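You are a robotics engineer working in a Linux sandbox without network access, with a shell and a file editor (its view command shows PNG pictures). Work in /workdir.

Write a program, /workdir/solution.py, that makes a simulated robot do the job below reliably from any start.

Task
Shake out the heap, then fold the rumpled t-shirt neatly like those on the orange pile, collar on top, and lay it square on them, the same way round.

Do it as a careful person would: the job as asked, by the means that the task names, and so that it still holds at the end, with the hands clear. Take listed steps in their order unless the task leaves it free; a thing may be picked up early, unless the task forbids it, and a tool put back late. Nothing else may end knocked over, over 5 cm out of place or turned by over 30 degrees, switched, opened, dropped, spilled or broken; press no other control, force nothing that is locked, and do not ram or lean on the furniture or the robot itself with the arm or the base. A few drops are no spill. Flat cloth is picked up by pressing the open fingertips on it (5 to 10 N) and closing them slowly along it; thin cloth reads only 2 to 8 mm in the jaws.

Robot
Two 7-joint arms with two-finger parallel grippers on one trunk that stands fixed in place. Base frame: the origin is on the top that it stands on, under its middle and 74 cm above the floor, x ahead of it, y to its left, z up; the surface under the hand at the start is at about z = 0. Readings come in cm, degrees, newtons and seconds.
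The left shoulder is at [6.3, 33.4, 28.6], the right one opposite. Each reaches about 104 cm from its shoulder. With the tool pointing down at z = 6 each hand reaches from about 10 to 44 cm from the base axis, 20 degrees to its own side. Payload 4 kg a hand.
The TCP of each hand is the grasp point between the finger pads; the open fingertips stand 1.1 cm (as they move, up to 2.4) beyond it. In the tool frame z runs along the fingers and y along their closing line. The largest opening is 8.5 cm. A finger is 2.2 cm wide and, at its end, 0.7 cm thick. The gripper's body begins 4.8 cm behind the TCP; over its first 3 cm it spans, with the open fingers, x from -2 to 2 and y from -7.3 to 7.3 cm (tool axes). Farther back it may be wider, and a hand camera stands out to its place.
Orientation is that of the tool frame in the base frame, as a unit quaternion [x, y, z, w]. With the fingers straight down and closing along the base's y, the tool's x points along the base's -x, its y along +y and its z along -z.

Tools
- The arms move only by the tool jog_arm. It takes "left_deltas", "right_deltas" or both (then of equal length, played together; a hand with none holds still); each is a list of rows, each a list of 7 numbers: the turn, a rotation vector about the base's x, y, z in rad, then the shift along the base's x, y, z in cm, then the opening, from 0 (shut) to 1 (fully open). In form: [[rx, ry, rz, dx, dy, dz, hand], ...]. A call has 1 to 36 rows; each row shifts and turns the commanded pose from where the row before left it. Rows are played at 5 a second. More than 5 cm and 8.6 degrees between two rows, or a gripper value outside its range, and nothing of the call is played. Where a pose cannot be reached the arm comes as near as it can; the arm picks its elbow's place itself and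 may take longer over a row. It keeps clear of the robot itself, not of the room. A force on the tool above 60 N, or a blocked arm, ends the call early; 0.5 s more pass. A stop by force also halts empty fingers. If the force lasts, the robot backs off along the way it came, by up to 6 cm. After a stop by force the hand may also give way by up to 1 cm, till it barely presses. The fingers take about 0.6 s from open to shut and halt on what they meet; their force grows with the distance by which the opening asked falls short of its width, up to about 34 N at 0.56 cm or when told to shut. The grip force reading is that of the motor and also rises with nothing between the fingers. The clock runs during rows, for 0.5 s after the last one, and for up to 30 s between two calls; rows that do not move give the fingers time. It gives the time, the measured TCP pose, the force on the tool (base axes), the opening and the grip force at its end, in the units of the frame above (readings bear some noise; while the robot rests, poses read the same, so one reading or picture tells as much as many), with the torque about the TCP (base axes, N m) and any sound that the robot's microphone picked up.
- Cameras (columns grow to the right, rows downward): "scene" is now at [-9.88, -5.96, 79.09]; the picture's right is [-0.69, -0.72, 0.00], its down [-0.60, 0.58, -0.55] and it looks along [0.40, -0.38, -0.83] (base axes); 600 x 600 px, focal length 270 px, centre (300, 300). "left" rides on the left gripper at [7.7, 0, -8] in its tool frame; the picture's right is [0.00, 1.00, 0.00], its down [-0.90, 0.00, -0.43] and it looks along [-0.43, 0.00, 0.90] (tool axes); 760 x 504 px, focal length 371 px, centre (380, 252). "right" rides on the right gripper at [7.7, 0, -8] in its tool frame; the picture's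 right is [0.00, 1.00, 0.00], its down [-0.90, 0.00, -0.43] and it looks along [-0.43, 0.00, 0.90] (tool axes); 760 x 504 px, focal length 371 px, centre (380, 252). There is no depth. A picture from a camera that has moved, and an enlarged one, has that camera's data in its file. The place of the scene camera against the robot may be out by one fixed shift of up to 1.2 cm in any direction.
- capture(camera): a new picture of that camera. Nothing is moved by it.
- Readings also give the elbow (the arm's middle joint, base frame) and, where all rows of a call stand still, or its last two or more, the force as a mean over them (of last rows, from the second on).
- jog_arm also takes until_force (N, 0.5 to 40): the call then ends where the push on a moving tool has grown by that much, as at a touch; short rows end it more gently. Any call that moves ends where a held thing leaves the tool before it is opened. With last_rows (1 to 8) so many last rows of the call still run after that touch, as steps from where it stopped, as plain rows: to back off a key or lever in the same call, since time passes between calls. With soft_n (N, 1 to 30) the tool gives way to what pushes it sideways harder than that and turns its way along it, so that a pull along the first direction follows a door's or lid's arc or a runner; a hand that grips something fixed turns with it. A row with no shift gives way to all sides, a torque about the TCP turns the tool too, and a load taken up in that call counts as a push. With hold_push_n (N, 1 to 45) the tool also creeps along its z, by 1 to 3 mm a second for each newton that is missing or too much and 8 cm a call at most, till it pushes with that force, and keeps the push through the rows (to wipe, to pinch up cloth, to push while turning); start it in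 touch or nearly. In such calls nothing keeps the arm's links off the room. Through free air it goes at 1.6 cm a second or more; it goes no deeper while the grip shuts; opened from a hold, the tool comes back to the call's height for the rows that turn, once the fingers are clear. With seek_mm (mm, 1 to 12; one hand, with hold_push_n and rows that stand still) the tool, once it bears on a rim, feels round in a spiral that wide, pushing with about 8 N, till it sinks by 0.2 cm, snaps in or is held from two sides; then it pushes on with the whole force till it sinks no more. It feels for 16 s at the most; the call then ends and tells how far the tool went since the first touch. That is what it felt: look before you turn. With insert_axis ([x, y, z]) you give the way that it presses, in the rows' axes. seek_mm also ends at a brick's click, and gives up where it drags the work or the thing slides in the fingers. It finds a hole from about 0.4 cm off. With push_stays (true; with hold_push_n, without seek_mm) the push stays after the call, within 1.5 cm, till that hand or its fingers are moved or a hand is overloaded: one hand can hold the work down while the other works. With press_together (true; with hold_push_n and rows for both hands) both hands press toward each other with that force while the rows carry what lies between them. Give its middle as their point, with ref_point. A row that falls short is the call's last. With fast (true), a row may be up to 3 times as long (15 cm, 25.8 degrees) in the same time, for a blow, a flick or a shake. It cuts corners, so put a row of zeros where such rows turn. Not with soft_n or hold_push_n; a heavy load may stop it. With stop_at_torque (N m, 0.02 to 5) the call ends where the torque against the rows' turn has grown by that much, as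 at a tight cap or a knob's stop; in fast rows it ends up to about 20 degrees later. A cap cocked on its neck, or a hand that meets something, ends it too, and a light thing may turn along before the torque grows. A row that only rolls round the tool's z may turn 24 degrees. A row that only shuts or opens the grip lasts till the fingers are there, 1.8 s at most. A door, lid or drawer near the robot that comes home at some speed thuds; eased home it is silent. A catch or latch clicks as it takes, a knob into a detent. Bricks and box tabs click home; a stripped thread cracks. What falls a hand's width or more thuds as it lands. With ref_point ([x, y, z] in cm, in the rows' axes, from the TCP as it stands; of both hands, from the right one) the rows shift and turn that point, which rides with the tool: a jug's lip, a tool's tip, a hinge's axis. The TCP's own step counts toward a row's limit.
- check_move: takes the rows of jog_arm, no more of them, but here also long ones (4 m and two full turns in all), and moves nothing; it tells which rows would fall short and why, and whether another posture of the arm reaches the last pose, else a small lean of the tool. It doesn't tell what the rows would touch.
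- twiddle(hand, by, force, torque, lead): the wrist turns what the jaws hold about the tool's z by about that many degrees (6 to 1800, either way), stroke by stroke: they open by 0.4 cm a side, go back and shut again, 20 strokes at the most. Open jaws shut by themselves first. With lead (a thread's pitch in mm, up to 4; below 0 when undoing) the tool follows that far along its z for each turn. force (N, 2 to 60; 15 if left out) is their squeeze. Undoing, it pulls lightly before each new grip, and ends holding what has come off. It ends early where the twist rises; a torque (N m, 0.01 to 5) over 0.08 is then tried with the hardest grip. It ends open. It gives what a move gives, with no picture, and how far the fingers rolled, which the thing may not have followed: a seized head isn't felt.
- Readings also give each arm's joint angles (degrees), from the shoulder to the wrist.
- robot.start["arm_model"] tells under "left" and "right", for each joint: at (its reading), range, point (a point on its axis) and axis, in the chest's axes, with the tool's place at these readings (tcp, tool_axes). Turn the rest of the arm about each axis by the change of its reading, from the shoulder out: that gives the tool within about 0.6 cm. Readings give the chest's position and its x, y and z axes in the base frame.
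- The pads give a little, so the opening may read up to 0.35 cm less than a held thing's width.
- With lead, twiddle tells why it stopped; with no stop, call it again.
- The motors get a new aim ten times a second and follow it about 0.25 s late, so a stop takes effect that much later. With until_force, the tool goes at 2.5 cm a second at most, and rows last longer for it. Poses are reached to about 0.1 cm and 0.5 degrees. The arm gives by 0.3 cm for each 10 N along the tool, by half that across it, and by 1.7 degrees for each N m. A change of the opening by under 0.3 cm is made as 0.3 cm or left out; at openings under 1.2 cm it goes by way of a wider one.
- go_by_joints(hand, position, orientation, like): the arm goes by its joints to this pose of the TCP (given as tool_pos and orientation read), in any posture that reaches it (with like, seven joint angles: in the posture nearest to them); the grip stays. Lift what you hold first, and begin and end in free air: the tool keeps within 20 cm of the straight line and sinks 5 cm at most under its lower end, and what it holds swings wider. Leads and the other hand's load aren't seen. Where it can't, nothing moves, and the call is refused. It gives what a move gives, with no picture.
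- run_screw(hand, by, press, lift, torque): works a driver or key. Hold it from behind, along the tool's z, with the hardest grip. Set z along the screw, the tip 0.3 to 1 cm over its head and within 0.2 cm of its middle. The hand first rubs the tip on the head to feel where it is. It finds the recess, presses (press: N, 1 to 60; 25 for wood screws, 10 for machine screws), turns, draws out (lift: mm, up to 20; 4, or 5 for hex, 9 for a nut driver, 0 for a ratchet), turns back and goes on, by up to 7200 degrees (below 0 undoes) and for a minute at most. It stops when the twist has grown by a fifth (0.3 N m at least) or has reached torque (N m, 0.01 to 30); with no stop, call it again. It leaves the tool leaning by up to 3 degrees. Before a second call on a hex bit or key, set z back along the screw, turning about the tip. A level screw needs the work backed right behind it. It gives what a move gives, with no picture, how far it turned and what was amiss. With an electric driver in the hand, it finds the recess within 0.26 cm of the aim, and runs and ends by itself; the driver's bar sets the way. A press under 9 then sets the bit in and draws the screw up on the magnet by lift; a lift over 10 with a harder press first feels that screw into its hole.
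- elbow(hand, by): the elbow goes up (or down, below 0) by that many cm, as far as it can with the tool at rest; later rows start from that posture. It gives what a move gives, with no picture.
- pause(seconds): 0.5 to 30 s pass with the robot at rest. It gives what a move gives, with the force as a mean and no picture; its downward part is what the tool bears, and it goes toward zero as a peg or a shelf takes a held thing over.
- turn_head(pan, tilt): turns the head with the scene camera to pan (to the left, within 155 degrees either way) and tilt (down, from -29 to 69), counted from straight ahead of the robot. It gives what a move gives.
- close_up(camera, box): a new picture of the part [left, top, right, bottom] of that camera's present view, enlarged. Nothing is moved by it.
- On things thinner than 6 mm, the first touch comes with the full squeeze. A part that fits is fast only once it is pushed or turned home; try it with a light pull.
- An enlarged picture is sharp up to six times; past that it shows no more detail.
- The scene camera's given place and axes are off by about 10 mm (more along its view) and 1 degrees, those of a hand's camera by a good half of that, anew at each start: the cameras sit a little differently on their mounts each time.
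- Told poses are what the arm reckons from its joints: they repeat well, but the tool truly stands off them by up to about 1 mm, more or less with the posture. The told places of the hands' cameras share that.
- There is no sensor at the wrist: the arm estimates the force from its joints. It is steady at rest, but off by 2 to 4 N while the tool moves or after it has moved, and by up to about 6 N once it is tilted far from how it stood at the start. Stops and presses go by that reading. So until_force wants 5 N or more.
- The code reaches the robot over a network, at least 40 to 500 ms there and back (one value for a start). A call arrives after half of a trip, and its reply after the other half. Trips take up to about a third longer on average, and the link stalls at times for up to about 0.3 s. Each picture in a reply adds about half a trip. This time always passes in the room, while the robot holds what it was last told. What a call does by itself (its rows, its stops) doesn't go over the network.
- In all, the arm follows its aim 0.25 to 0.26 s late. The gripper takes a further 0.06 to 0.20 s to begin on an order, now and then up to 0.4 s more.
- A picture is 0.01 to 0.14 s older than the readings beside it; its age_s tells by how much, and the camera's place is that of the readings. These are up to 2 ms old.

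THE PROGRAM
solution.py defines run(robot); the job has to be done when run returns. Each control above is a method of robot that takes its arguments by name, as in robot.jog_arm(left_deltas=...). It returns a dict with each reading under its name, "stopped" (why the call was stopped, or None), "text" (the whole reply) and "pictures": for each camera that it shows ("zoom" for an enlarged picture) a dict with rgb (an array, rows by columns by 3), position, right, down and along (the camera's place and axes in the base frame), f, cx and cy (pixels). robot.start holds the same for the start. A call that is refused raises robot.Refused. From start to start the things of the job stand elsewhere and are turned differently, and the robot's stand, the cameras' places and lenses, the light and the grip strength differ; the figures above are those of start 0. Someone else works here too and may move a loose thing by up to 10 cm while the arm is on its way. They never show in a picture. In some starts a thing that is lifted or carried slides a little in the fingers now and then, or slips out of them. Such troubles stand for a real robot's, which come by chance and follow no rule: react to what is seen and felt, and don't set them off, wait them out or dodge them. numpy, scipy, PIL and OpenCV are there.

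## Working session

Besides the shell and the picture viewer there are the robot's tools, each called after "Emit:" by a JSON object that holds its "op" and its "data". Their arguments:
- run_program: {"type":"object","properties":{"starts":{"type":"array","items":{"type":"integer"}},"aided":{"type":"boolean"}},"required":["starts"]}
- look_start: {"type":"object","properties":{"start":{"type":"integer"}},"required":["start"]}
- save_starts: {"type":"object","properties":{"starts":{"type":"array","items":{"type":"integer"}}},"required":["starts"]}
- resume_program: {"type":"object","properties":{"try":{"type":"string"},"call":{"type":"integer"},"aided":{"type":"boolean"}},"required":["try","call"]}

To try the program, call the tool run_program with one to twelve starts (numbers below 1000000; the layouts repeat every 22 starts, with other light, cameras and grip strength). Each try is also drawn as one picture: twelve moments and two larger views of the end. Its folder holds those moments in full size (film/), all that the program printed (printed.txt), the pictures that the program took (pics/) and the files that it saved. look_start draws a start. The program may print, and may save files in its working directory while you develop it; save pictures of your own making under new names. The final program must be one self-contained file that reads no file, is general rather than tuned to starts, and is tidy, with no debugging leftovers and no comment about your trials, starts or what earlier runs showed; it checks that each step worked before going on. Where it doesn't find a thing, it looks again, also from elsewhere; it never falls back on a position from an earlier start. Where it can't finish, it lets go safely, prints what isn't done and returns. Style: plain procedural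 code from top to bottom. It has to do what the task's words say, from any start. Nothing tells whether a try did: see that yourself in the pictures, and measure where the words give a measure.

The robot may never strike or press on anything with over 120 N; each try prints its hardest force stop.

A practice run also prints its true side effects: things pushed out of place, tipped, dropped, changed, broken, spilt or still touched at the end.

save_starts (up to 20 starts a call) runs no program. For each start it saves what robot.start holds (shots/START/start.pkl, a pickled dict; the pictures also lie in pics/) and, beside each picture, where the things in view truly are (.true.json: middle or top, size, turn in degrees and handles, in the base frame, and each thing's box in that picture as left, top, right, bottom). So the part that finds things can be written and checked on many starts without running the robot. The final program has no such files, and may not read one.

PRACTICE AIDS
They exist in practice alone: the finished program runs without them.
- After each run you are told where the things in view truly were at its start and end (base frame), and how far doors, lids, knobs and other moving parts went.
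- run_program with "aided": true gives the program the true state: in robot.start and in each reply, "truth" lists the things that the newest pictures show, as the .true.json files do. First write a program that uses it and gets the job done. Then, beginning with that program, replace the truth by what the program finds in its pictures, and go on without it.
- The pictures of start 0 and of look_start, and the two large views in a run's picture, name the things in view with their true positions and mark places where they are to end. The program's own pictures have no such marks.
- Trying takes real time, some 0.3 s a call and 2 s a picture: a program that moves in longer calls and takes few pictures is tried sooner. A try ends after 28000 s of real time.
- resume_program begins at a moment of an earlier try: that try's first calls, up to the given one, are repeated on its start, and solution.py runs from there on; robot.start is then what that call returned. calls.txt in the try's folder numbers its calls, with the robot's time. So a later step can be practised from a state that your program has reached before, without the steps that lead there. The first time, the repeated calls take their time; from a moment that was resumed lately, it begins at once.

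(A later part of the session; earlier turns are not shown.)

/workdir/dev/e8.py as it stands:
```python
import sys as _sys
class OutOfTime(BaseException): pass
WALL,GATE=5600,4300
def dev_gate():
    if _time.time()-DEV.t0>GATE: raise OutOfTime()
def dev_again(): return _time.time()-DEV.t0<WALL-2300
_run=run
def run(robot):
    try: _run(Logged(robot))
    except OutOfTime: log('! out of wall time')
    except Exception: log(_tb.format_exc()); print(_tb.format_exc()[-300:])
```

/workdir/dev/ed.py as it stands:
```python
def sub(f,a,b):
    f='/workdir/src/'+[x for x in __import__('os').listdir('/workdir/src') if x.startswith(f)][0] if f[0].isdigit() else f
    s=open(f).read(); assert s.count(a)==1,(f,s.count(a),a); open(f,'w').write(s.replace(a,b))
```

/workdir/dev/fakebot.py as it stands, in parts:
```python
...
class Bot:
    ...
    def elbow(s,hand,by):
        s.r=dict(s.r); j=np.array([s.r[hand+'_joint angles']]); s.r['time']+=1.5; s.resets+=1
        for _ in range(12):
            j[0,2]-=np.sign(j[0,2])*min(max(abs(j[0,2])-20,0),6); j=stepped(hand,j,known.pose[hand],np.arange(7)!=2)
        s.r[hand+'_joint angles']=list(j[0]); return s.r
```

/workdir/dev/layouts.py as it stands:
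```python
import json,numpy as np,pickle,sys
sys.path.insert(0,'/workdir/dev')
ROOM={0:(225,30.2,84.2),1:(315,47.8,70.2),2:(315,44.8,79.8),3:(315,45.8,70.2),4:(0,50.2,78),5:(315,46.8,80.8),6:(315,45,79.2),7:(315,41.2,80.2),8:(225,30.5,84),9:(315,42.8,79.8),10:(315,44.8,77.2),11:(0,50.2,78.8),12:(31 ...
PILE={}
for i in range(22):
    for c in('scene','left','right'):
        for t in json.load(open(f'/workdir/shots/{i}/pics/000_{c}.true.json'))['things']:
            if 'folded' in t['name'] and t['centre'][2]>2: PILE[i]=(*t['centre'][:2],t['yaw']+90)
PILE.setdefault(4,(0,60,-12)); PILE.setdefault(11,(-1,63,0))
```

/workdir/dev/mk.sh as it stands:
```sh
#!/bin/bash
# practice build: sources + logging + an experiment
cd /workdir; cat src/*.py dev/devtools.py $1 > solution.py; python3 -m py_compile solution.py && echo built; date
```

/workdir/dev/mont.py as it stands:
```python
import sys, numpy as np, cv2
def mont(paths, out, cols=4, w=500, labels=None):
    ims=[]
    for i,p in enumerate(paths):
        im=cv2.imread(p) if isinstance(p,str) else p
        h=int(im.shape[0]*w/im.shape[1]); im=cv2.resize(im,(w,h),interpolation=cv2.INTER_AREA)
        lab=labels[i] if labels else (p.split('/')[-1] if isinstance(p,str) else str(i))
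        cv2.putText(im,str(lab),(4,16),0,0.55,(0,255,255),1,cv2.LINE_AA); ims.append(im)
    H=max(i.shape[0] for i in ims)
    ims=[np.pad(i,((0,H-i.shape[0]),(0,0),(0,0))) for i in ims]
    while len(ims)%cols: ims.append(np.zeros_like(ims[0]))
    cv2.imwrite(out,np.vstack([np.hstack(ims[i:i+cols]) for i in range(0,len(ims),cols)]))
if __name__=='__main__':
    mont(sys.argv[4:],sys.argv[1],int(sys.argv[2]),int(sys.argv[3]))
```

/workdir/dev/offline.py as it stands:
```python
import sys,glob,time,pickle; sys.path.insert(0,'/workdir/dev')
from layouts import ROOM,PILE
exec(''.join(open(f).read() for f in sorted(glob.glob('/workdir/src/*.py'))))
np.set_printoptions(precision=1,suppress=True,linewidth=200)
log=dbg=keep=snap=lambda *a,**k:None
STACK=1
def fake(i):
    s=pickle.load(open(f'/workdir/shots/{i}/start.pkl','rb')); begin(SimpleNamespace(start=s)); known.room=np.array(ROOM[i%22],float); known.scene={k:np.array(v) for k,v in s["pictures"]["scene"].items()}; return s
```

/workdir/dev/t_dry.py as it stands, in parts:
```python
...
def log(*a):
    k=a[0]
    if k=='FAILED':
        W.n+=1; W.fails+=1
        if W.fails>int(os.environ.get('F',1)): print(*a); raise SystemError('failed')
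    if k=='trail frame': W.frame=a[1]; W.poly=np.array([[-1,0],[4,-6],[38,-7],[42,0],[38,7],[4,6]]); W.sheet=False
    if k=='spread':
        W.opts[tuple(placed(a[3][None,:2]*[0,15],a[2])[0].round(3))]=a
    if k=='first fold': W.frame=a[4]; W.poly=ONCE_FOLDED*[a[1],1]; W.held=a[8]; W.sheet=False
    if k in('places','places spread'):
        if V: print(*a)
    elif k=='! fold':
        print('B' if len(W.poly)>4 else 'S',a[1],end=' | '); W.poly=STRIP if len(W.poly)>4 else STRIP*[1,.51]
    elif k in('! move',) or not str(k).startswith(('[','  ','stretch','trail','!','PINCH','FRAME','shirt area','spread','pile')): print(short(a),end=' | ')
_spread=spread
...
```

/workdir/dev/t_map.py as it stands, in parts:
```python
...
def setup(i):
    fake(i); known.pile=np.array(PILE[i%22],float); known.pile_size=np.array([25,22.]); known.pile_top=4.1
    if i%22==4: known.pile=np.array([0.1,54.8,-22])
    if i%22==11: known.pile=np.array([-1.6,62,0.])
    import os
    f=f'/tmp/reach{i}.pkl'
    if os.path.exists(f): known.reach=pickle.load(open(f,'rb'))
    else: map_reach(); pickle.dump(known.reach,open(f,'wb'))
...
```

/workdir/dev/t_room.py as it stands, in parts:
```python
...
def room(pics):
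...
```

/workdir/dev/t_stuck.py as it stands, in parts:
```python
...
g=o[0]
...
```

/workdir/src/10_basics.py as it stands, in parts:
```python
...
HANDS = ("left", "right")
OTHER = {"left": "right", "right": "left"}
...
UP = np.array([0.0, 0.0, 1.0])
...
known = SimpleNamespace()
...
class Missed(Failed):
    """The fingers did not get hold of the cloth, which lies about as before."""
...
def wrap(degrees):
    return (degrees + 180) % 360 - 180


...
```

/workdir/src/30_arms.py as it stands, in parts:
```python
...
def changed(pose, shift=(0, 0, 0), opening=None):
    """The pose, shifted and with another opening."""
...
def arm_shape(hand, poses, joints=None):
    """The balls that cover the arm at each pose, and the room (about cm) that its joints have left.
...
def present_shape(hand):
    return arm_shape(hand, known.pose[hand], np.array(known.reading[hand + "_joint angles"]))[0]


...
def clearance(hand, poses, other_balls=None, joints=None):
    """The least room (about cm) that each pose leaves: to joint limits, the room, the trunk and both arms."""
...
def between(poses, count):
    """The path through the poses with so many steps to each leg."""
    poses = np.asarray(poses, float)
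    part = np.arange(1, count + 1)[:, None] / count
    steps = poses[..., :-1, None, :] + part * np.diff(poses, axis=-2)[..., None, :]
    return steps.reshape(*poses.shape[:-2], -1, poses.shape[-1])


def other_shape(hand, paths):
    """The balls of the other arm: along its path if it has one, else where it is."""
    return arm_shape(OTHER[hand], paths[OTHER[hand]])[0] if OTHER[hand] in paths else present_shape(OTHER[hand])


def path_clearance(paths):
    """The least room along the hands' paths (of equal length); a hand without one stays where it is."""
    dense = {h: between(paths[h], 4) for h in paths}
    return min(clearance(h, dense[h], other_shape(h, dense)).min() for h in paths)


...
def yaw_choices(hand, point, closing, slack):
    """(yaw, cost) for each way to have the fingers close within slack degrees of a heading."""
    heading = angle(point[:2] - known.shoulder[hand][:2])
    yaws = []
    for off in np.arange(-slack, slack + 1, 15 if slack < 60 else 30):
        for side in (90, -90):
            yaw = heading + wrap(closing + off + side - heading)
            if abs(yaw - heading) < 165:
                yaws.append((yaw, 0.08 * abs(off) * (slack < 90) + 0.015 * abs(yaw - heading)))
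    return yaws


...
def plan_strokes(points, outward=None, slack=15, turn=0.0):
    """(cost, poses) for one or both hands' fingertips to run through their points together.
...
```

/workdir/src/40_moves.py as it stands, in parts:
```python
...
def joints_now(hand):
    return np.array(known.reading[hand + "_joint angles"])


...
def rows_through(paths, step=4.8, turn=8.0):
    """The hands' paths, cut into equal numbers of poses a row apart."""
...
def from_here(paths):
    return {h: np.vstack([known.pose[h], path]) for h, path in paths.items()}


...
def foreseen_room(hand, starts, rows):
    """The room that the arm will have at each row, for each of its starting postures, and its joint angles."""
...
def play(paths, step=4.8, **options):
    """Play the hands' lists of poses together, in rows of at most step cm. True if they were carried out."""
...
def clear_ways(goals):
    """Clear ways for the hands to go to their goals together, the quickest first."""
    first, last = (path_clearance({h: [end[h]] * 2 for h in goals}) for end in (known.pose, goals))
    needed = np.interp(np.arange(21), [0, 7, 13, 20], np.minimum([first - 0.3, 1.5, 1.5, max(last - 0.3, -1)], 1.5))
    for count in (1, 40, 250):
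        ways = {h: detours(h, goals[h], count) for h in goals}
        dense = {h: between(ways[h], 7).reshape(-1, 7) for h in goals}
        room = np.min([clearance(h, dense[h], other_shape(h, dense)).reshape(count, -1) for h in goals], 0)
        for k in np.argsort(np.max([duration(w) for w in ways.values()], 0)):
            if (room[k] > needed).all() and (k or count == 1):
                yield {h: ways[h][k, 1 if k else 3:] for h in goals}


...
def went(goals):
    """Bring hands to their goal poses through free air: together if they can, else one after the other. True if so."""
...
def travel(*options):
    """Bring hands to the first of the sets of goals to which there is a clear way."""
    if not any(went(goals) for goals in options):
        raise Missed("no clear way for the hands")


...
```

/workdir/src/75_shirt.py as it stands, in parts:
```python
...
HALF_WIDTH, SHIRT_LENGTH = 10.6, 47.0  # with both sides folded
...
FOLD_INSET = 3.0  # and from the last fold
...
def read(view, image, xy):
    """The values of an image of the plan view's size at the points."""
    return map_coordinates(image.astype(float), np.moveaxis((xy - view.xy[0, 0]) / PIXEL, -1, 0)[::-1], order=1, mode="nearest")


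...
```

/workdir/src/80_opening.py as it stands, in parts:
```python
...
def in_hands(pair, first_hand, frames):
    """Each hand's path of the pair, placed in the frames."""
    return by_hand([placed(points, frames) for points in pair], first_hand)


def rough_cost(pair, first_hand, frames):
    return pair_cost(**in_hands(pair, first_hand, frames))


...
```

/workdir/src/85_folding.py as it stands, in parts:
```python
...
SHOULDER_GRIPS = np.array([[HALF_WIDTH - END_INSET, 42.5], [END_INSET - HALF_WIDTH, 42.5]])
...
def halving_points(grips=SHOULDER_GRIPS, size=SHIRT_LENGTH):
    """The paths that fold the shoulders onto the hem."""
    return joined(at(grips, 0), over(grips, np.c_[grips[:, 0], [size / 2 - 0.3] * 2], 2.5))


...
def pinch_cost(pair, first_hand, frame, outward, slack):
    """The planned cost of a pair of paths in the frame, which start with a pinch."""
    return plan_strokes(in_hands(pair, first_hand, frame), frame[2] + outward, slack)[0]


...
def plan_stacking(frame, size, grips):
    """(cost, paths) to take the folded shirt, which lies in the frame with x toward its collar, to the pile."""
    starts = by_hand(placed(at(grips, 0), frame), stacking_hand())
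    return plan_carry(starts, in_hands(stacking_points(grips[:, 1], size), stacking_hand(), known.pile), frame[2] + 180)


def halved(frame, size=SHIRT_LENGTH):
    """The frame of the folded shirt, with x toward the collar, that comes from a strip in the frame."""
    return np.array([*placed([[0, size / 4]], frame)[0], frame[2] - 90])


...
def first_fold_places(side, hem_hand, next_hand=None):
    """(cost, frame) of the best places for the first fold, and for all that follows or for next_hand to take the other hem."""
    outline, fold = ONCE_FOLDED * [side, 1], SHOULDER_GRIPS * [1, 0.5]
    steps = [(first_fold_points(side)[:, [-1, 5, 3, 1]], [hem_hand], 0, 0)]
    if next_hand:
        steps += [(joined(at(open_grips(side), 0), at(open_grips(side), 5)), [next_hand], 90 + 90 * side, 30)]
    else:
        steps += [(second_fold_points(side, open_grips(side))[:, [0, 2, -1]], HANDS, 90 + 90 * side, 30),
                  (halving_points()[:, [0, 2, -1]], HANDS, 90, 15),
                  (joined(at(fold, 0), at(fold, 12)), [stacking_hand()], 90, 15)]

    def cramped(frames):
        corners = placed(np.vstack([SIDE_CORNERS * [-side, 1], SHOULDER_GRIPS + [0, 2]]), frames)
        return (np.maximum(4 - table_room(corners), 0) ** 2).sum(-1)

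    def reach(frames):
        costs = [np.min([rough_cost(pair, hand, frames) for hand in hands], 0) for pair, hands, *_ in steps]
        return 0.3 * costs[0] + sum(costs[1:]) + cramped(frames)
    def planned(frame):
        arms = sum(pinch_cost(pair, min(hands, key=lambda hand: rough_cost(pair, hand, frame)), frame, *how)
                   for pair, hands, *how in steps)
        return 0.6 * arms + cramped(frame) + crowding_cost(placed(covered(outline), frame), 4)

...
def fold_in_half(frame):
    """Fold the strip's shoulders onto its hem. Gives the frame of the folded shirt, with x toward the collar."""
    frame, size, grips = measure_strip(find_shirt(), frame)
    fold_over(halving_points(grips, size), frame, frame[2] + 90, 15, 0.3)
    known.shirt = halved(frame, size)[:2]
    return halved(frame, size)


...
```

```bash
cd /workdir; cat > dev/t_st2.py <<'E'
exec(open('/workdir/dev/t_map.py').read().split("\nif __name__")[0])
I=int(sys.argv[1]); setup(I); known.pile_size=np.array([23,21.])
if abs(wrap(known.pile[2]-known.room[0]))>90: known.pile[2]+=180
f0=np.array(eval(sys.argv[2]),float); rng=np.random.default_rng(0); shown=0; cs=[]
grips = np.c_[[FOLD_INSET - SHIRT_LENGTH / 4] * 2, SHOULDER_GRIPS[:, 0]]
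for k in range(16):
    f=halved(f0)+rng.normal(0,1,3)*[2,2,7]; c,p=plan_stacking(f,23.5,grips); cs.append(round(c))
    if c>200 and shown<int(sys.argv[3]):
        shown+=1; print(f,c,path_clearance(p))
        for h in p:
            r=clearance(h,p[h],other_shape(h,p)); r0=clearance(h,p[h])
            for q,a,a0 in zip(p[h],r,r0): print('     ',h,q.round()[:6],round(a,1),round(a0,1))
print(cs)
E
python3 dev/t_st2.py 19 '[55,-3,60]' 1; python3 dev/t_st2.py 17 '[55,-2,60]' 0;  python3 dev/t_st2.py 2 '[11,23,214]' 1
```

```text
[16, 17, 14, 16, 16, 17, 15, 16, 15, 16, 16, 16, 16, 18, 15, 16]
[15, 15, 13, 16, 17, 16, 14, 14, 14, 16, 16, 14, 16, 17, 13, 14]
[ 20.6  10.7 134.6] 218.1777539574546 1.2825646694758053
      left [20. -1.  3. 30.  9.  5.] 0.2 0.8
      left [21. -1.  7. 30.  0.  0.] 3.2 4.1
      left [19. -1. 18. 30.  0.  0.] 2.8 4.3
      left [ 17.  13.  28. -26.  -7.   7.] 3.5 3.5
      left [ 30.  28.  31. -90.  -7.   7.] 3.5 3.5
      left [  52.   34.   31. -155.   -7.    7.] 3.0 3.0
      left [  52.   34.   28. -155.   -7.    7.] 3.2 3.2
      left [  50.   35.   25. -155.  -10.   17.] 4.6 4.6
      left [  44.   43.   17. -155.  -10.   17.] 3.8 4.1
      left [  40.   48.   11. -155.  -10.   17.] 3.8 4.2
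      left [  38.   50.    8. -155.  -10.   17.] 4.4 4.4
      right [ 33.  11.   3.  30. -17. -10.] 0.2 4.4
      right [ 34.  10.   7.  30. -28.  11.] 3.2 4.6
      right [ 32.  10.  18.  30. -28.  11.] 2.8 5.7
      right [ 34.   9.  28. -26. -21.  21.] 3.5 4.5
      right [ 34.  11.  31. -90. -11.  28.] 4.5 5.7
      right [  39.   21.   31. -155.    0.   55.] 4.6 4.6
      right [  39.   21.   28. -155.    0.   55.] 5.0 5.0
      right [  37.   23.   24. -155.    0.   55.] 4.7 4.7
      right [  31.   31.   16. -155.  -21.   51.] 3.7 3.7
      right [  27.   36.   11. -155.  -21.   51.] 3.8 4.7
      right [  25.   38.    8. -155.    0.   42.] 1.6 1.6
[88, 123, 65, 51, 64, 48, 103, 83, 109, 53, 49, 78, 83, 218, 52, 322]
```

```bash
cd /workdir; rm -rf /tmp/cache; bash dev/mk.sh dev/e8.py; export OMP_NUM_THREADS=1; (timeout 560 python3 dev/t_dry.py 1.0 1.1 2.0 2.1 7.0 7.1 > /tmp/a.txt 2>&1) & timeout 560 python3 dev/t_dry.py 17.0 17.1 19.0 19.1 0.0 0.1 > /tmp/b.txt 2>&1; wait; cat /tmp/a.txt /tmp/b.txt | cut -c1-420
```

```text
built
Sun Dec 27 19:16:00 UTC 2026
1.0: LOW -0.3 left [ 24. -15.  14.] | places stacking [19.9 23.6 25.  26.6] | places stacking [ 23.2  25.2  22.6 955.6] | places stacking [36.7 23.5 35.  19.7] | places stacking [ 55.1  29.3 774.1  39.7] | spread 21+19 sw22 ll | take 13 | Z-1r 128 [ 43. -22.  40.] True | B 17 | S 84 | ! move 48 | DONE The shirt lies folded on the pile.
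cpu 70.8 sim 147.5 resets 1
1.1: LOW -0.3 left [ 24. -15.  14.] | spread 21+19 sw22 ll | take 13 | Z1r 104 [56. -3. 60.] True | B 11 | S 63 | ! move 23 | DONE The shirt lies folded on the pile.
cpu 30.7 sim 152.9 resets 3
2.0: places stacking [ 92.1  92.2 444.3  13.8] | places stacking [  13.2   12.9   18.1 1110.7] | places stacking [16.8 18.1 27.1 15.6] | places stacking [ 96.7  75.6  13.2 623.8] | spread 29+30 sw22 ll | take 19 | Z1r 234 [57.  6. 70.] False | take 23 | Z1r 171 [56. -1. 60.] True | LOW -0.8 left [ 7. -2. 57.] | B 18 | S 66 | ! move 13 | DONE The shirt lies folded on the pile.
cpu 80.4 sim 188.1 resets 6
2.1: spread 29+23 sw22 ll | take 19 | Z1r 181 [56. -1. 60.] True | LOW -0.8 left [ 7. -2. 57.] | B 18 | S 66 | LOW -0.9 left [21. 30.  6.] | ! move 13 | DONE The shirt lies folded on the pile.
cpu 29.1 sim 156.1 resets 5
7.0: places stacking [99.8 25.2 57.3 23.7] | places stacking [25.1 26.4 37.9 38.9] | places stacking [ 57.8 113.2 126.3  60.5] | places stacking [ 48.   28.6 252.9  46.2] | spread 24+26 sw0 rr | take 14 | Z-1r 260 [ 38. -14.  26.] True | LOW 0.1 right [62.  7. 50.] | B 23 | S 123 | LOW -0.6 right [11. 24.  6.] | ! move 59 | LOW -3.9 right [20.  3.  3.] | DONE The shirt lies folded on the pile.
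cpu 91.9 sim 162.6 resets 7
7.1: spread 24+26 sw0 rr | take 14 | Z1r 184 [60.  6. 58.] True | LOW 0.2 left [ 9.  3. 56.] | B 23 | LOW 0.2 left [15.  3.  3.] | S 31 | ! move 25 | LOW -0.1 right [35. 10.  6.] | DONE The shirt lies folded on the pile.
cpu 29.4 sim 165.1 resets 7
17.0: LOW -1.2 left [ 25. -11.  14.] | places stacking [68.  27.1 24.3 24.2] | places stacking [  14.9 1166.2 1109.9   14. ] | places stacking [20.2 55.7 29.5 14.7] | places stacking [ 97.7  23.4 109.   42.8] | spread 27+35 sw22 rr | take 13 | Z-1l 179 [ 54.  15. 120.] True | B 11 | S 304 | Trying again: an arm would come too near something.
FAILED an arm would come too near something ['fold_in_half', 'fold_over', 'pinch', 'play', 'safe_rows'] | LOW -0.2 right [ 21. -14.   8.] | Starting over: the sides are not folded neatly.
FAILED the sides are not folded neatly ['fold_and_stack', 'retried', 'fold_in_half', 'measure_strip']
    EXC SystemError: failed [('<module>', 99), ('run', 1981), ('log', 35)]
cpu 65.4 sim 127.0 resets 6
17.1: LOW -1.2 left [ 25. -11.  14.] | spread 27+35 sw22 rr | take 13 | Z-1l 206 [ 57.  14. 110.] False | SHORT 3.9 | take 25 | Trying again: no clear way for the hands.
FAILED no clear way for the hands ['hang_by_side', 'take_side', 'pinch', 'approach', 'travel', 'travel'] | take 26 | Trying again: no clear way for the hands.
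FAILED no clear way for the hands ['hang_by_side', 'take_side', 'pinch', 'approach', 'travel', 'travel']
    EXC SystemError: failed [('fold_and_stack', 1955), ('retried', 1914), ('log', 35)]
cpu 24.7 sim 118.2 resets 8
19.0: places stacking [72.6 17.  20.3 81. ] | places stacking [  15.9 1110.3   35.3   17.5] | places stacking [17.  58.7 17.4 29.9] | places stacking [103.3  20.1 330.4 271.7] | spread 33+29 sw0 rr | take 11 | Z1r 320 [  9.   7. 260.] False | Trying again: no clear way for the hands.
FAILED no clear way for the hands ['hang_by_side', 'find_shirt', 'watch', 'stand_back', 'travel', 'travel'] | Trying again: no clear way for the hands.
FAILED no clear way for the hands ['hang_by_side', 'find_shirt', 'watch', 'stand_back', 'travel', 'travel']
    EXC SystemError: failed [('fold_and_stack', 1955), ('retried', 1914), ('log', 35)]
cpu 76.6 sim 119.5 resets 4
19.1: spread 33+29 sw0 rr | take 11 | Z1r 171 [55. -3. 60.] True | LOW 0.1 left [ 8. -4. 49.] | B 20 | S 66 | LOW -0.2 right [12. 15.  6.] | ! move 15 | DONE The shirt lies folded on the pile.
cpu 23.7 sim 150.5 resets 5
0.0: places stacking [27.4 32.  33.5 13.7] | places stacking [13.7 12.2 13.8 13.5] | places stacking [18.5 21.2 22.6 30.7] | places stacking [19.1 22.6 21.2 20.6] | spread 42+38 sw22 rr | take 18 | Z-1r 96 [ 15. -27. 334.] True | B 8 | S 14 | ! move 17 | DONE The shirt lies folded on the pile.
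cpu 68.8 sim 152.0 resets 2
0.1: spread 42+38 sw22 rr | take 18 | Z1r 165 [ 14. -20. 300.] True | B 14 | S 14 | ! move 13 | DONE The shirt lies folded on the pile.
cpu 28.4 sim 159.4 resets 4
```

```bash
cd /workdir; export OMP_NUM_THREADS=1; cat dev/t_stuck.py; (V=1 C=120 F=0 python3 dev/t_dry.py 17.0 > /tmp/a.txt 2>&1) & (python3 dev/t_stuck.py /tmp/stuck19.pkl;  python3 dev/t_stuck.py /tmp/stuck17.pkl) > /tmp/b.txt 2>&1; wait; cut -c1-220 /tmp/a.txt | head -120; cut -c1-200 /tmp/b.txt | head -50
```

```text
exec(open('/workdir/dev/offline.py').read())
d,o=pickle.load(open(sys.argv[1],'rb')); vars(known).update(d)
g=o[0]
for h in HANDS: print(h,known.pose[h].round(),joints_now(h).round(),'->',g.get(h,np.zeros(1)).round())
print('start',path_clearance({h:[known.pose[h]]*2 for h in g}),'goal',path_clearance({h:[g[h]]*2 for h in g}))
for h in g: print(h,'alone',clearance(h,g[h]),'play',arm_shape(h,g[h])[1],'room',room_clearance(arm_shape(h,g[h])[0],ELBOW_DRIFT),'vs present',path_clearance({h:[g[h]]*2}),'ways',len(list(islice(clear_ways({h:g[h]}),5))))
W=list(islice(clear_ways(g),5)); print('ways',len(W))
for w in W:
    rows=rows_through(from_here(w))
    for h in w:
        starts=np.vstack([joints_now(h)]+list(postures(h,known.pose[h]))); print(h,[round(swing_room(h,p),1) for p in starts],foreseen_room(h,starts,rows)[0].min(1))
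17.0: LOW -1.2 left [ 25. -11.  14.] | spread 27+35 sw22 rr | take 13 | 
  carry 283 ['fold_and_stack', 'fold_first_side', 'cheapest', 'plans']
      left [ 43.  24.  48. -99.   7.   7.] 4.5 4.5
      left [ 43.  24.  48. -97.   7.   7.] 4.1 4.1
      left [ 43.  24.  49. -95.   7.   7.] 4.0 4.0
      left [  43.   31.   47. -108.    7.    7.] 4.1 4.1
      left [  42.   39.   47. -123.    7.    7.] 3.9 3.9
      left [  40.   45.   52. -138.    7.    7.] 2.4 2.4
      left [  40.   44.   47. -136.    7.    7.] 3.2 3.2
      left [  46.   37.   41. -133.    7.    7.] 4.4 4.4
      left [  54.   25.   28. -131.   10.    0.] 5.9 5.9
      left [  59.   18.   17. -129.   17.  -10.] 4.4 4.4
      left [  66.    8.    6. -126.   30.  -30.] 2.6 2.6
      left [  64.   12.    7. -124.   30.  -30.] 3.5 3.5
      left [  62.   14.    6. -122.   30.  -30.] 3.8 3.8
      left [  61.   15.    3. -119.   30.  -30.] 2.3 2.3
      right [ 37. -11.  57.  81.  17.  10.] 3.7 3.7
      right [ 37. -11.  57.  81.  17.  10.] 3.7 3.7
      right [ 37. -11.  56.  81.  17.  10.] 3.5 3.5
      right [28. -2. 53. 66. 10. 17.] 3.4 3.4
      right [18. 11. 52. 48.  0. 30.] 3.8 3.8
      right [  9.  25.  56.  31. -21.  51.] 2.7 4.6
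      right [ 10.  24.  52.  31. -21.  51.] 3.2 4.5
      right [ 15.  18.  46.  31. -11.  28.] 5.0 5.0
      right [23.  7. 33. 31.  0. 10.] 5.0 5.0
      right [31. -4. 23. 31.  7. -7.] 5.7 5.7
      right [ 40. -16.  11.  31.  21. -21.] 2.5 2.5
      right [34. -7. 15. 31.  7. -7.] 6.0 6.0
      right [30.  2. 12. 31.  7. -7.] 6.0 6.0
      right [28.  5.  4. 31.  7. -7.] 4.2 4.2

  carry 125 ['fold_and_stack', 'fold_first_side', 'cheapest', 'plans']
      left [ 43.  24.  48. -99.   7.   7.] 4.5 4.5
      left [ 43.  24.  48. -97.   7.   7.] 4.1 4.1
      left [ 43.  24.  49. -95.   7.   7.] 4.0 4.0
      left [  42.   32.   47. -105.    7.    7.] 4.0 4.0
      left [  40.   40.   47. -116.    7.    7.] 3.7 3.7
      left [  38.   46.   52. -128.    7.    7.] 3.6 3.6
      left [  38.   46.   47. -126.    7.    7.] 3.6 3.6
      left [  45.   40.   41. -123.    7.    7.] 4.3 4.3
      left [  55.   30.   28. -121.    7.    7.] 6.3 6.3
      left [  62.   23.   17. -119.   10.    0.] 6.3 6.3
      left [  70.   15.    6. -116.   17.  -10.] 1.6 1.6
      left [  68.   18.    7. -114.   17.  -10.] 3.9 3.9
      left [  66.   20.    6. -112.   17.  -10.] 3.5 3.5
      left [  65.   21.    4. -109.   17.  -10.] 3.0 3.0
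      right [ 37. -11.  57.  81.  17.  10.] 3.7 3.7
      right [ 37. -11.  57.  81.  17.  10.] 3.7 3.7
      right [ 37. -11.  56.  81.  17.  10.] 3.5 3.5
      right [28. -2. 53. 69. 10. 17.] 3.4 3.4
      right [19.  9. 52. 55.  0. 30.] 3.6 3.6
      right [ 11.  22.  57.  41. -16.  39.] 3.9 4.0
      right [ 11.  21.  52.  41. -16.  39.] 4.5 4.5
      right [ 18.  16.  46.  41. -10.  17.] 5.8 5.8
      right [28.  7. 33. 41.  0.  0.] 6.1 6.1
      right [ 37.  -2.  22.  41.  21. -21.] 6.9 6.9
      right [ 48. -13.  10.  41.  39. -39.] -0.2 -0.2
      right [ 41.  -4.  15.  41.  21. -21.] 7.2 7.2
      right [ 35.   3.  11.  41.  10. -17.] 5.5 6.5
      right [ 33.   6.   4.  41.  10. -17.] 4.9 4.9
Z-1l 179 [ 54.  15. 120.] True | B 11 | S 304 | Trying again: an arm would come too near something.
FAILED an arm would come too near something ['fold_in_half', 'fold_over', 'pinch', 'play', 'safe_rows']
    EXC SystemError: failed [('fold_and_stack', 1958), ('retried', 1914), ('log', 35)]
cpu 18.0 sim 124.3 resets 6
left [  44.   12.   11. -191.   16.  -39.    4.] [-12.  34. -20. 134.  78. -27. 107.] -> [  38.   21.   36. -100.    0.   -0.    4.]
right [46.  0. 45. 40. 34. 29.  4.] [50. -2. 10. 99.  0. 38. -0.] -> [ 32. -11.  36.  40.   0.   0.   4.]
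start 3.483978047294048 goal 4.134247947380062
left alone [4.1] play [4.1] room [25.7] vs present 4.134247947380062 ways 0
right alone [4.1] play [4.1] room [6.9] vs present 4.1342479473800635 ways 5
ways 0
left [50. 29. 10. 20.  1. -2.  4.] [  49.   59.   82.  106.  117.  -76. -149.] -> [50. 29. 10. 20.  1. -2.  4.]
right [ 32. -11.  36.  40.   0.  -0.   4.] [40.  4. -0. 93. -0. 83.  0.] -> [ 16.  25.  10. -10. -29.   4.   4.]
start 4.134438367424958 goal 3.657988004069626
left alone [5.5] play [5.5] room [8.4] vs present 5.450844852647527 ways 5
right alone [5.3] play [8.7] room [8.3] vs present -8.553658875663949 ways 0
ways 5
left [np.float64(1.6), np.float64(-6.5), np.float64(-5.2), np.float64(-8.9), np.float64(-3.0), np.float64(-10.8)] [-11.9   3.5   4.5   2.3   5.2  -0.3]
right [np.float64(1.6), np.float64(1.6), np.float64(1.5), np.float64(1.6), np.float64(1.4), np.float64(1.5)] [-11.9 -11.9 -12.4 -11.9 -13.  -11.9]
left [np.float64(1.6), np.float64(-6.5), np.float64(-5.2), np.float64(-8.9), np.float64(-3.0), np.float64(-10.8)] [-12.1   2.8   4.    1.6   5.2  -2. ]
right [np.float64(1.6), np.float64(1.6), np.float64(1.5), np.float64(1.6), np.float64(1.4), np.float64(1.5)] [-12.1 -12.1 -13.  -10.8 -13.1 -10.6]
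left [np.float64(1.6), np.float64(-6.5), np.float64(-5.2), np.float64(-8.9), np.float64(-3.0), np.float64(-10.8)] [-13.2   3.7   4.5   2.9   5.2   0.9]
right [np.float64(1.6), np.float64(1.6), np.float64(1.5), np.float64(1.6), np.float64(1.4), np.float64(1.5)] [-13.2 -13.2 -13.2 -13.2 -13.2 -13.2]
left [np.float64(1.6), np.float64(-6.5), np.float64(-5.2), np.float64(-8.9), np.float64(-3.0), np.float64(-10.8)] [-14.    3.6   4.5   2.5   5.2   0.8]
right [np.float64(1.6), np.float64(1.6), np.float64(1.5), np.float64(1.6), np.float64(1.4), np.float64(1.5)] [-14. -14. -14. -14. -14. -14.]
left [np.float64(1.6), np.float64(-6.5), np.float64(-5.2), np.float64(-8.9), np.float64(-3.0), np.float64(-10.8)] [-12.7   2.7   4.    1.3   5.1  -1.5]
right [np.float64(1.6), np.float64(1.6), np.float64(1.5), np.float64(1.6), np.float64(1.4), np.float64(1.5)] [-12.7 -12.7 -12.4 -12.2 -12.2 -12.2]
```

```bash
cd /workdir; cat > /tmp/e.py <<'E'
exec(open('/workdir/dev/ed.py').read())
sub('30','''0.08 * abs(off) * (slack < 90) + 0.015''','''0.005 * off ** 2 * (slack < 90) + 0.015''')
sub('40','''    needed = np.interp(np.arange(21), [0, 7, 13, 20], np.minimum([first - 0.3, 1.5, 1.5, max(last - 0.3, -1)], 1.5))
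    for count in (1, 40, 250):
''','''    for count, room_wanted in ((1, 1.5), (40, 1.5), (250, 1.5), (100, 0.3)):
        needed = np.interp(np.arange(21), [0, 7, 13, 20], np.minimum([first - 0.3, 9, 9, max(last - 0.3, -1)], room_wanted))
''')
sub('40','''(room[k] > needed).all() and (k or count == 1):
                yield {h: ways[h][k, 1 if k else 3:] for h in goals}''','''(room[k] > needed).all() and (k or count in (1, 100)):
                yield {h: ways[h][k, 1 if k else 3:] for h in goals}''')
sub('40','''    if not any(went(goals) for goals in options):
        raise Missed("no clear way for the hands")
''','''    if any(went(goals) for goals in options):
        return
    log('! straighten')
    for hand in HANDS:
        higher = {hand: [changed(known.pose[hand], 14 * UP)]}
        if known.pose[hand][6] and known.pose[hand][2] < 25 and path_clearance(from_here(higher)) > 0:
            play(higher)
        if abs(joints_now(hand)[2]) > 25:
            known.reading = known.robot.elbow(hand=hand, by=15)
    if not any(went(goals) for goals in options):
        raise Missed("no clear way for the hands")
''')
sub('85','''HANDS, 90, 15),
''','''HANDS, 90, 45),
''')
sub('85','''frame, frame[2] + 90, 15, 0.3)''','''frame, frame[2] + 90, 45, 0.3)''')
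sub('85','''        arms = sum(pinch_cost(pair, min(hands, key=lambda hand: rough_cost(pair, hand, frame)), frame, *how)
                   for pair, hands, *how in steps)
        return 0.6 * arms + cramped(frame)''','''        arms = np.array([pinch_cost(pair, min(hands, key=lambda hand: rough_cost(pair, hand, frame)), frame, *how)
                         for pair, hands, *how in steps])
        return 0.6 * arms.sum() + np.maximum(arms[1:] - 50, 0).sum() + cramped(frame)''')
sub('/workdir/dev/t_dry.py',"if k in('places','places spread'):","if k in('places','places spread','places stacking'):")
sub('/workdir/dev/t_dry.py',"elif k in('! move',)","elif k in('! move','! straighten')")
E
python3 /tmp/e.py; rm -rf /tmp/cache; bash dev/mk.sh dev/e8.py; export OMP_NUM_THREADS=1; (timeout 570 python3 dev/t_dry.py 17.0 17.1 2.0 2.1 7.0 7.1 6.0 6.1 12.0 12.1 > /tmp/a.txt 2>&1) & timeout 570 python3 dev/t_dry.py 19.0 19.1 15.0 15.1 16.0 16.1 21.0 21.1 9.0 9.1 > /tmp/b.txt 2>&1; wait; cat /tmp/a.txt /tmp/b.txt | grep -v ^cpu | sed 's/The shirt lies.*//' | cut -c1-320
```

```text
built
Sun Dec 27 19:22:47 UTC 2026
17.0: LOW -1.2 left [ 25. -11.  14.] | spread 27+35 sw22 rr | take 13 | Z-1l 132 [ 57.  14. 110.] True | SHORT 3.9 | B 12 | ! straighten | Trying again: no clear way for the hands.
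FAILED no clear way for the hands ['fold_second_side', 'fold_over', 'pinch', 'approach', 'travel', 'travel'] | Starting over: the first fold is not neat.
FAILED the first fold is not neat ['fold_and_stack', 'retried', 'fold_second_side']
    EXC SystemError: failed [('<module>', 99), ('run', 1990), ('log', 35)]
17.1: LOW -1.2 left [ 25. -11.  14.] | spread 27+35 sw22 rr | take 13 | Z-1l 206 [ 57.  14. 110.] False | SHORT 3.9 | take 28 | ! straighten | Trying again: no clear way for the hands.
FAILED no clear way for the hands ['hang_by_side', 'take_side', 'pinch', 'approach', 'travel', 'travel'] | take 28 | Z-1l 131 [ 57.  14. 110.] True | LOW -43.1 left [45. 26. 48.] | SHORT 15.4 | B 12 | S 263 | Trying again: an arm would come too near something.
FAILED an arm would come too near something ['fold_in_half', 'fold_over', 'pinch', 'play', 'safe_rows']
    EXC SystemError: failed [('fold_and_stack', 1967), ('retried', 1923), ('log', 35)]
2.0: spread 35+23 sw22 ll | take 25 | Z1r 229 [57.  6. 70.] False | take 29 | Z1r 202 [57.  6. 70.] True | LOW -2.1 left [ 7. -8. 55.] | B 12 | S 53 | LOW -6.0 right [11. 12.  3.] | ! move 17 | DONE 
2.1: spread 35+23 sw22 ll | take 25 | Z1r 154 [57.  6. 70.] True | B 12 | S 53 | LOW -6.0 right [11. 12.  3.] | ! move 17 | DONE 
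7.0: spread 23+26 sw0 rr | take 13 | Z-1r 176 [ 39. -12.  30.] True | B 17 | S 33 | ! move 47 | DONE 
7.1: spread 23+26 sw0 rr | take 13 | Z1r 127 [53.  4. 50.] True | B 14 | S 26 | ! move 34 | LOW -7.0 right [33. 38. 16.] | SHORT 4.1 | DONE 
6.0: LOW -1.7 left [26. -8. 14.] | spread 21+21 sw22 rr | take 13 | Z-1l 122 [ 58.  15. 100.] True | SHORT 1.8 | B 15 | S 64 | LOW -8.9 right [48.  4. 14.] | ! move 213 | DONE 
6.1: LOW -1.7 left [26. -8. 14.] | spread 21+21 sw22 rr | take 13 | Z1l 104 [58. 14. 80.] True | B 9 | S 69 | LOW 0.2 left [15. 28.  3.] | ! move 336 | LOW -1.2 right [26. 48.  8.] | DONE 
19.0: spread 33+29 sw0 rr | take 11 | Z1r 343 [  9.   7. 260.] False | ! straighten | Trying again: no clear way for the hands.
FAILED no clear way for the hands ['hang_by_side', 'find_shirt', 'watch', 'stand_back', 'travel', 'travel'] | ! straighten | Trying again: no clear way for the hands.
FAILED no clear way for the hands ['hang_by_side', 'find_shirt', 'watch', 'stand_back', 'travel', 'travel']
    EXC SystemError: failed [('fold_and_stack', 1964), ('retried', 1923), ('log', 35)]
19.1: spread 33+29 sw0 rr | take 11 | Z1r 195 [56. -1. 60.] True | LOW 0.1 left [ 7. -4. 50.] | B 19 | S 41 | LOW 0.2 right [12. 12.  3.] | ! move 14 | DONE 
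15.0: spread 24+27 sw22 ll | take 22 | Z1r 179 [55.  7. 70.] False | LOW -0.6 left [ 9. -0. 57.] | take 28 | Z1r 111 [56.  7. 70.] True | B 15 | S 54 | LOW -0.7 right [11. 13.  6.] | ! move 21 | DONE 
15.1: spread 24+27 sw22 ll | take 22 | Z1r 114 [56.  7. 70.] True | B 15 | S 54 | LOW -0.7 right [11. 13.  6.] | ! move 21 | DONE 
16.0: spread 16+25 sw0 rr | take 12 | Z-1r 127 [ 48. -13.  50.] True | B 8 | S 443 | ! straighten | Trying again: no clear way for the hands.
FAILED no clear way for the hands ['fold_in_half', 'fold_over', 'pinch', 'approach', 'travel', 'travel'] | Starting over: the sides are not folded neatly.
FAILED the sides are not folded neatly ['fold_and_stack', 'retried', 'fold_in_half', 'measure_strip']
    EXC SystemError: failed [('<module>', 99), ('run', 1990), ('log', 35)]
16.1: spread 16+25 sw0 rr | take 12 | Z1r 100 [56.  7. 70.] True | B 11 | S 52 | LOW -0.7 right [11. 13.  6.] | ! move 19 | LOW -63.9 right [25. 47. 16.] | SHORT 25.1 | DONE 
21.0: spread 24+24 sw0 rr | take 10 | Z1r 251 [ 10.   8. 260.] False | take 17 | Z1r 176 [56. -2. 60.] True | B 23 | S 39 | ! move 14 | DONE 
21.1: spread 24+24 sw0 rr | take 10 | Z1r 152 [56. -2. 60.] True | B 23 | S 39 | ! move 14 | DONE 
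9.0: spread 24+25 sw0 rr | take 14 | Z1r 228 [55.  8. 70.] False | LOW -1.1 left [ 8. -0. 57.] | take 33 | Z1r 163 [55.  8. 70.] True | LOW -1.4 left [ 9.  2. 57.] | B 16 | S 57 | ! move 12 | DONE 
```

```bash
cd /workdir; cat > dev/t_s.py <<'E'
exec(open('/workdir/dev/t_map.py').read().split("\nif __name__")[0])
I=int(sys.argv[1]); setup(I); known.pile_size=np.array([23,21.])
if abs(wrap(known.pile[2]-known.room[0]))>90: known.pile[2]+=180
f=np.array(eval(sys.argv[2]),float)
def show(p):
    for h in p:
        r=clearance(h,p[h],other_shape(h,p)); r0=clearance(h,p[h])
        for q,a,a0 in zip(p[h],r,r0): print('     ',h,q.round()[:6],round(a,1),round(a0,1))
for y in (42.5,43.7,45):
    pts=halving_points(SHOULDER_GRIPS*[1,0]+[0,y])
    print(y,[(h,round(float(rough_cost(pts,h,f))),round(pinch_cost(pts[:,[0,2,-1]],h,f,90,45)),round(pinch_cost(pts,h,f,90,45))) for h in HANDS])
pts=halving_points(SHOULDER_GRIPS*[1,0]+[0,43.7]); c,p=plan_strokes(in_hands(pts,'left',f),f[2]+90,45); print(c,path_clearance(p)); show(p)
E
python3 dev/t_s.py 16 '[48,-13,50]';  python3 dev/t_s.py 17 '[57,14,110]'
```

```text
42.5 [('left', 4, 43, 442), ('right', 84, 2063, 310)]
43.7 [('left', 9, 642, 895), ('right', 87, 569, 1049)]
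45 [('left', 43, 516, 781), ('right', 125, 704, 640)]
895.4370218828158 -5.2586731988474025
      left [ 21.  21.   3.   5. -20.  -2.] 2.5 2.5
      left [26. 17. 15.  5. -7. -7.] 4.8 4.8
      left [36.  8. 19.  5. -7. -7.] 6.1 6.1
      left [ 46.   0.  14.   5.  -0. -20.] 5.3 5.3
      left [ 51.  -4.   5.   5.  11. -28.] 2.4 2.4
      right [  9.   9.   2. 230.  -0.  -0.] -4.9 -4.9
      right [ 14.   3.  15. 230.  11.  28.] -0.5 -0.5
      right [ 24.  -5.  19. 230.  28.  11.] 1.1 1.1
      right [ 34. -12.  14. 230.  39. -16.] 1.2 1.2
      right [ 40. -18.   5. 230.  20.   0.] -1.1 -1.1
42.5 [('left', 2, 43, 49), ('right', 93, 580, 1143)]
43.7 [('left', 3, 66, 252), ('right', 93, 374, 1234)]
45 [('left', 3, 105, 115), ('right', 92, 370, 935)]
251.5234547232573 -3.5675744463490275
      left [ 14.   7.   3. -25.  -9.   4.] 3.2 3.2
      left [ 20.   9.  15. -25.  -9.   4.] 4.6 5.6
      left [ 33.  14.  19. -25.  -9.   4.] 5.9 5.9
      left [ 45.  18.  15. -25.  -9.   4.] 4.3 7.4
      left [ 52.  21.   5. -25. -10.   0.] 3.0 6.8
      right [ 19.  -9.   3. -40. -15.  13.] 2.6 2.6
      right [ 25.  -7.  15. -40.   0.  20.] 3.7 3.7
      right [ 38.  -3.  19. -40.  11.  28.] 3.2 3.2
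      right [ 49.   2.  14. -40.  39.  16.] 2.9 2.9
      right [ 56.   5.   5. -40.  30.   0.] 2.0 2.0
```

```bash
cd /workdir; cat >> dev/t_s.py <<'E'
d={h:between(p[h],4) for h in p}
for h in p:
    b,play=arm_shape(h,d[h]); print(h,'play',play.round(1)); print(h,'all',clearance(h,d[h],other_shape(h,d)).round(1))
E
python3 dev/t_s.py 17 '[57,14,110]' | tail -4; cat dev/fakebot.py
```

```text
left play [4.  4.8 5.6 5.6 5.6 5.7 5.8 5.9 6.3 6.6 7.  7.4 7.4 7.2 7.  6.8]
left all [3.7 3.9 4.2 4.6 5.  5.4 5.8 5.9 6.2 5.9 5.3 4.3 3.9 3.6 3.2 3. ]
right play [ 2.5  2.9  3.5  3.7  3.6  3.4  3.3  3.2  2.   0.9 -3.6  2.9 -2.1  1.9  3.3  3.8]
right all [ 2.5  2.9  3.5  3.7  3.6  3.4  3.3  3.2  2.   0.9 -3.6  2.9 -2.1  1.9  2.4  2. ]
# kinematic stand-in for catching plain bugs before a real try (exec'd after solution.py)
import pickle
class Bot:
    Refused=RuntimeError
    def __init__(s,i):
        s.start=pickle.load(open(f'/workdir/shots/{i}/start.pkl','rb')); s.r={k:v for k,v in s.start.items() if k!='pictures'}; s.low=(9,None); s.resets=s.short=0
    def jog_arm(s,**k):
        r=s.r=dict(s.r); r['stopped']=None; r['text']=''
        n=len(k.get('left_deltas',k.get('right_deltas',[]))); assert 0<n<=36
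        cs={h:9 for h in HANDS}
        for i in range(n):
            P={}
            for h in HANDS:
                if h+'_deltas' in k:
                    row=k[h+'_deltas'][i]; lim=3 if k.get('fast') else 1
                    assert np.linalg.norm(row[3:6])<=5*lim and np.degrees(np.linalg.norm(row[:3]))<=8.6*lim,row
                    r[h+'_tool_pos']=list(np.add(r[h+'_tool_pos'],row[3:6])); r[h+'_orientation']=list((Rotation.from_rotvec(row[:3])*Rotation.from_quat(r[h+'_orientation'])).as_quat()); r[h+'_width']=max(row[6]*8.5,0.25)
                P[h]=poses_of(r[h+'_tool_pos'],Rotation.from_quat(r[h+'_orientation']),r[h+'_width'])[0]
                j=np.array([r[h+'_joint angles']])
                for _ in range(3): j=stepped(h,j,P[h])
                r[h+'_joint angles']=list(j[0])
                off=np.linalg.norm(chain(h,j)[2][0]-P[h][:3])
                if off>1.5 and h+'_deltas' in k: s.short=max(s.short,round(off,1))
            for h in HANDS:
                c=clearance(h,P[h],arm_shape(OTHER[h],P[OTHER[h]],np.array(r[OTHER[h]+'_joint angles']))[0],np.array(r[h+'_joint angles']))[0]
                cs[h]=min(cs[h],round(c,1))
                if c<s.low[0] and h+'_deltas' in k: s.low=(round(c,1),h,P[h].round(),np.round(r[h+'_joint angles']))
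        r['time']=round(r['time']+0.5+0.2*n,1)
        if os.environ.get('T'): print('\n   ',[f.name for f in _tb.extract_stack()][-5:-2],n,*[f'{h[0]}{P[h].round()} j{np.round(r[h+"_joint angles"])[[0,2,3,5]]} c{cs[h]}' for h in HANDS if h+'_deltas' in k],end='')
        return r
    def go_by_joints(s,hand,position,orientation,like):
        s.r=dict(s.r); s.r[hand+'_joint angles']=like; s.r['time']+=2; s.resets+=1; return s.r
    def elbow(s,hand,by):
        s.r=dict(s.r); j=np.array([s.r[hand+'_joint angles']]); s.r['time']+=1.5; s.resets+=1
        for _ in range(12):
            j[0,2]-=np.sign(j[0,2])*min(max(abs(j[0,2])-20,0),6); j=stepped(hand,j,known.pose[hand],np.arange(7)!=2)
        s.r[hand+'_joint angles']=list(j[0]); return s.r
```

```bash
cd /workdir; cat >> dev/t_stuck.py <<'E'
for h in g:
    d=between([known.pose[h],g[h]],12); print(h,'play',arm_shape(h,d)[1].round(1)); print(h,'all',clearance(h,d,present_shape(OTHER[h])).round(1))
    rows=rows_through(from_here({h:[g[h]]})); print('foreseen',foreseen_room(h,joints_now(h),rows)[0].round(1))
E
for i in 19 17; do python3 dev/t_stuck.py /tmp/stuck$i.pkl | cut -c1-200 | grep -v float64; done
```

```text
left [  44.   12.   11. -191.   16.  -39.    4.] [-12.  34. -20. 134.  78. -27. 107.] -> [  38.   21.   36. -100.    0.   -0.    4.]
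right [46.  0. 45. 40. 34. 29.  4.] [50. -2. 10. 99.  1. 38. -0.] -> [ 32. -11.  36.  40.   0.   0.   4.]
start 3.483978047294047 goal 4.134247947380062
left alone [4.1] play [4.1] room [25.7] vs present 4.134247947380062 ways 0
right alone [4.1] play [4.1] room [6.9] vs present 4.1342479473800635 ways 5
ways 0
left play [-18.1 -13.1  -8.2  -3.8   0.    3.3   4.4   4.2   4.1   4.1   4.1   4.1]
left all [-18.1 -13.1  -8.2  -3.8   0.    3.3   4.4   4.2   4.1   4.1   4.1   4.1]
foreseen [[4.  4.4 4.8 5.4 6.  6.8 7.  5.3 4.  3.  2.  1.3 1.2 1.5]]
right play [3.5 3.5 3.5 3.5 3.6 3.6 3.7 3.8 3.9 3.9 4.  4.1]
right all [3.5 3.5 3.5 3.5 3.6 3.6 3.7 3.8 3.9 3.9 4.  4.1]
foreseen [[6.4 6.6 6.8 6.9 7.1 7.3 7.5]]
left [50. 29. 10. 20.  1. -2.  4.] [  40.   42.   56.  106.  136.  -56. -164.] -> [50. 29. 10. 20.  1. -2.  4.]
right [ 32. -11.  36.  40.   0.  -0.   4.] [  4.   6. -40.  92.   4.  83.  -4.] -> [ 16.  25.  10. -10. -29.   4.   4.]
start 4.134438367424958 goal 3.76380255471755
left alone [5.4] play [5.4] room [8.4] vs present 5.442477489818715 ways 5
right alone [5.3] play [8.7] room [8.3] vs present -2.502933119192978 ways 0
ways 5
left play [5.4 5.4 5.4 5.4 5.4 5.4 5.4 5.4 5.4 5.4 5.4 5.4]
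left all [5.4 5.4 5.4 5.4 5.4 5.4 5.4 5.4 5.4 5.4 5.4 5.4]
foreseen [[3.9 3.9]]
right play [4.5 4.9 5.3 5.8 6.2 6.7 7.2 7.7 8.1 8.5 8.6 8.7]
right all [ 4.5  4.9  2.8 -0.  -2.3 -3.9 -4.3 -3.4 -3.6 -2.4 -1.9 -2.5]
foreseen [[ 6.9  5.2  4.1  1.  -1.9 -3.9 -4.2 -3.6 -3.1 -1.2  0.3]]
```

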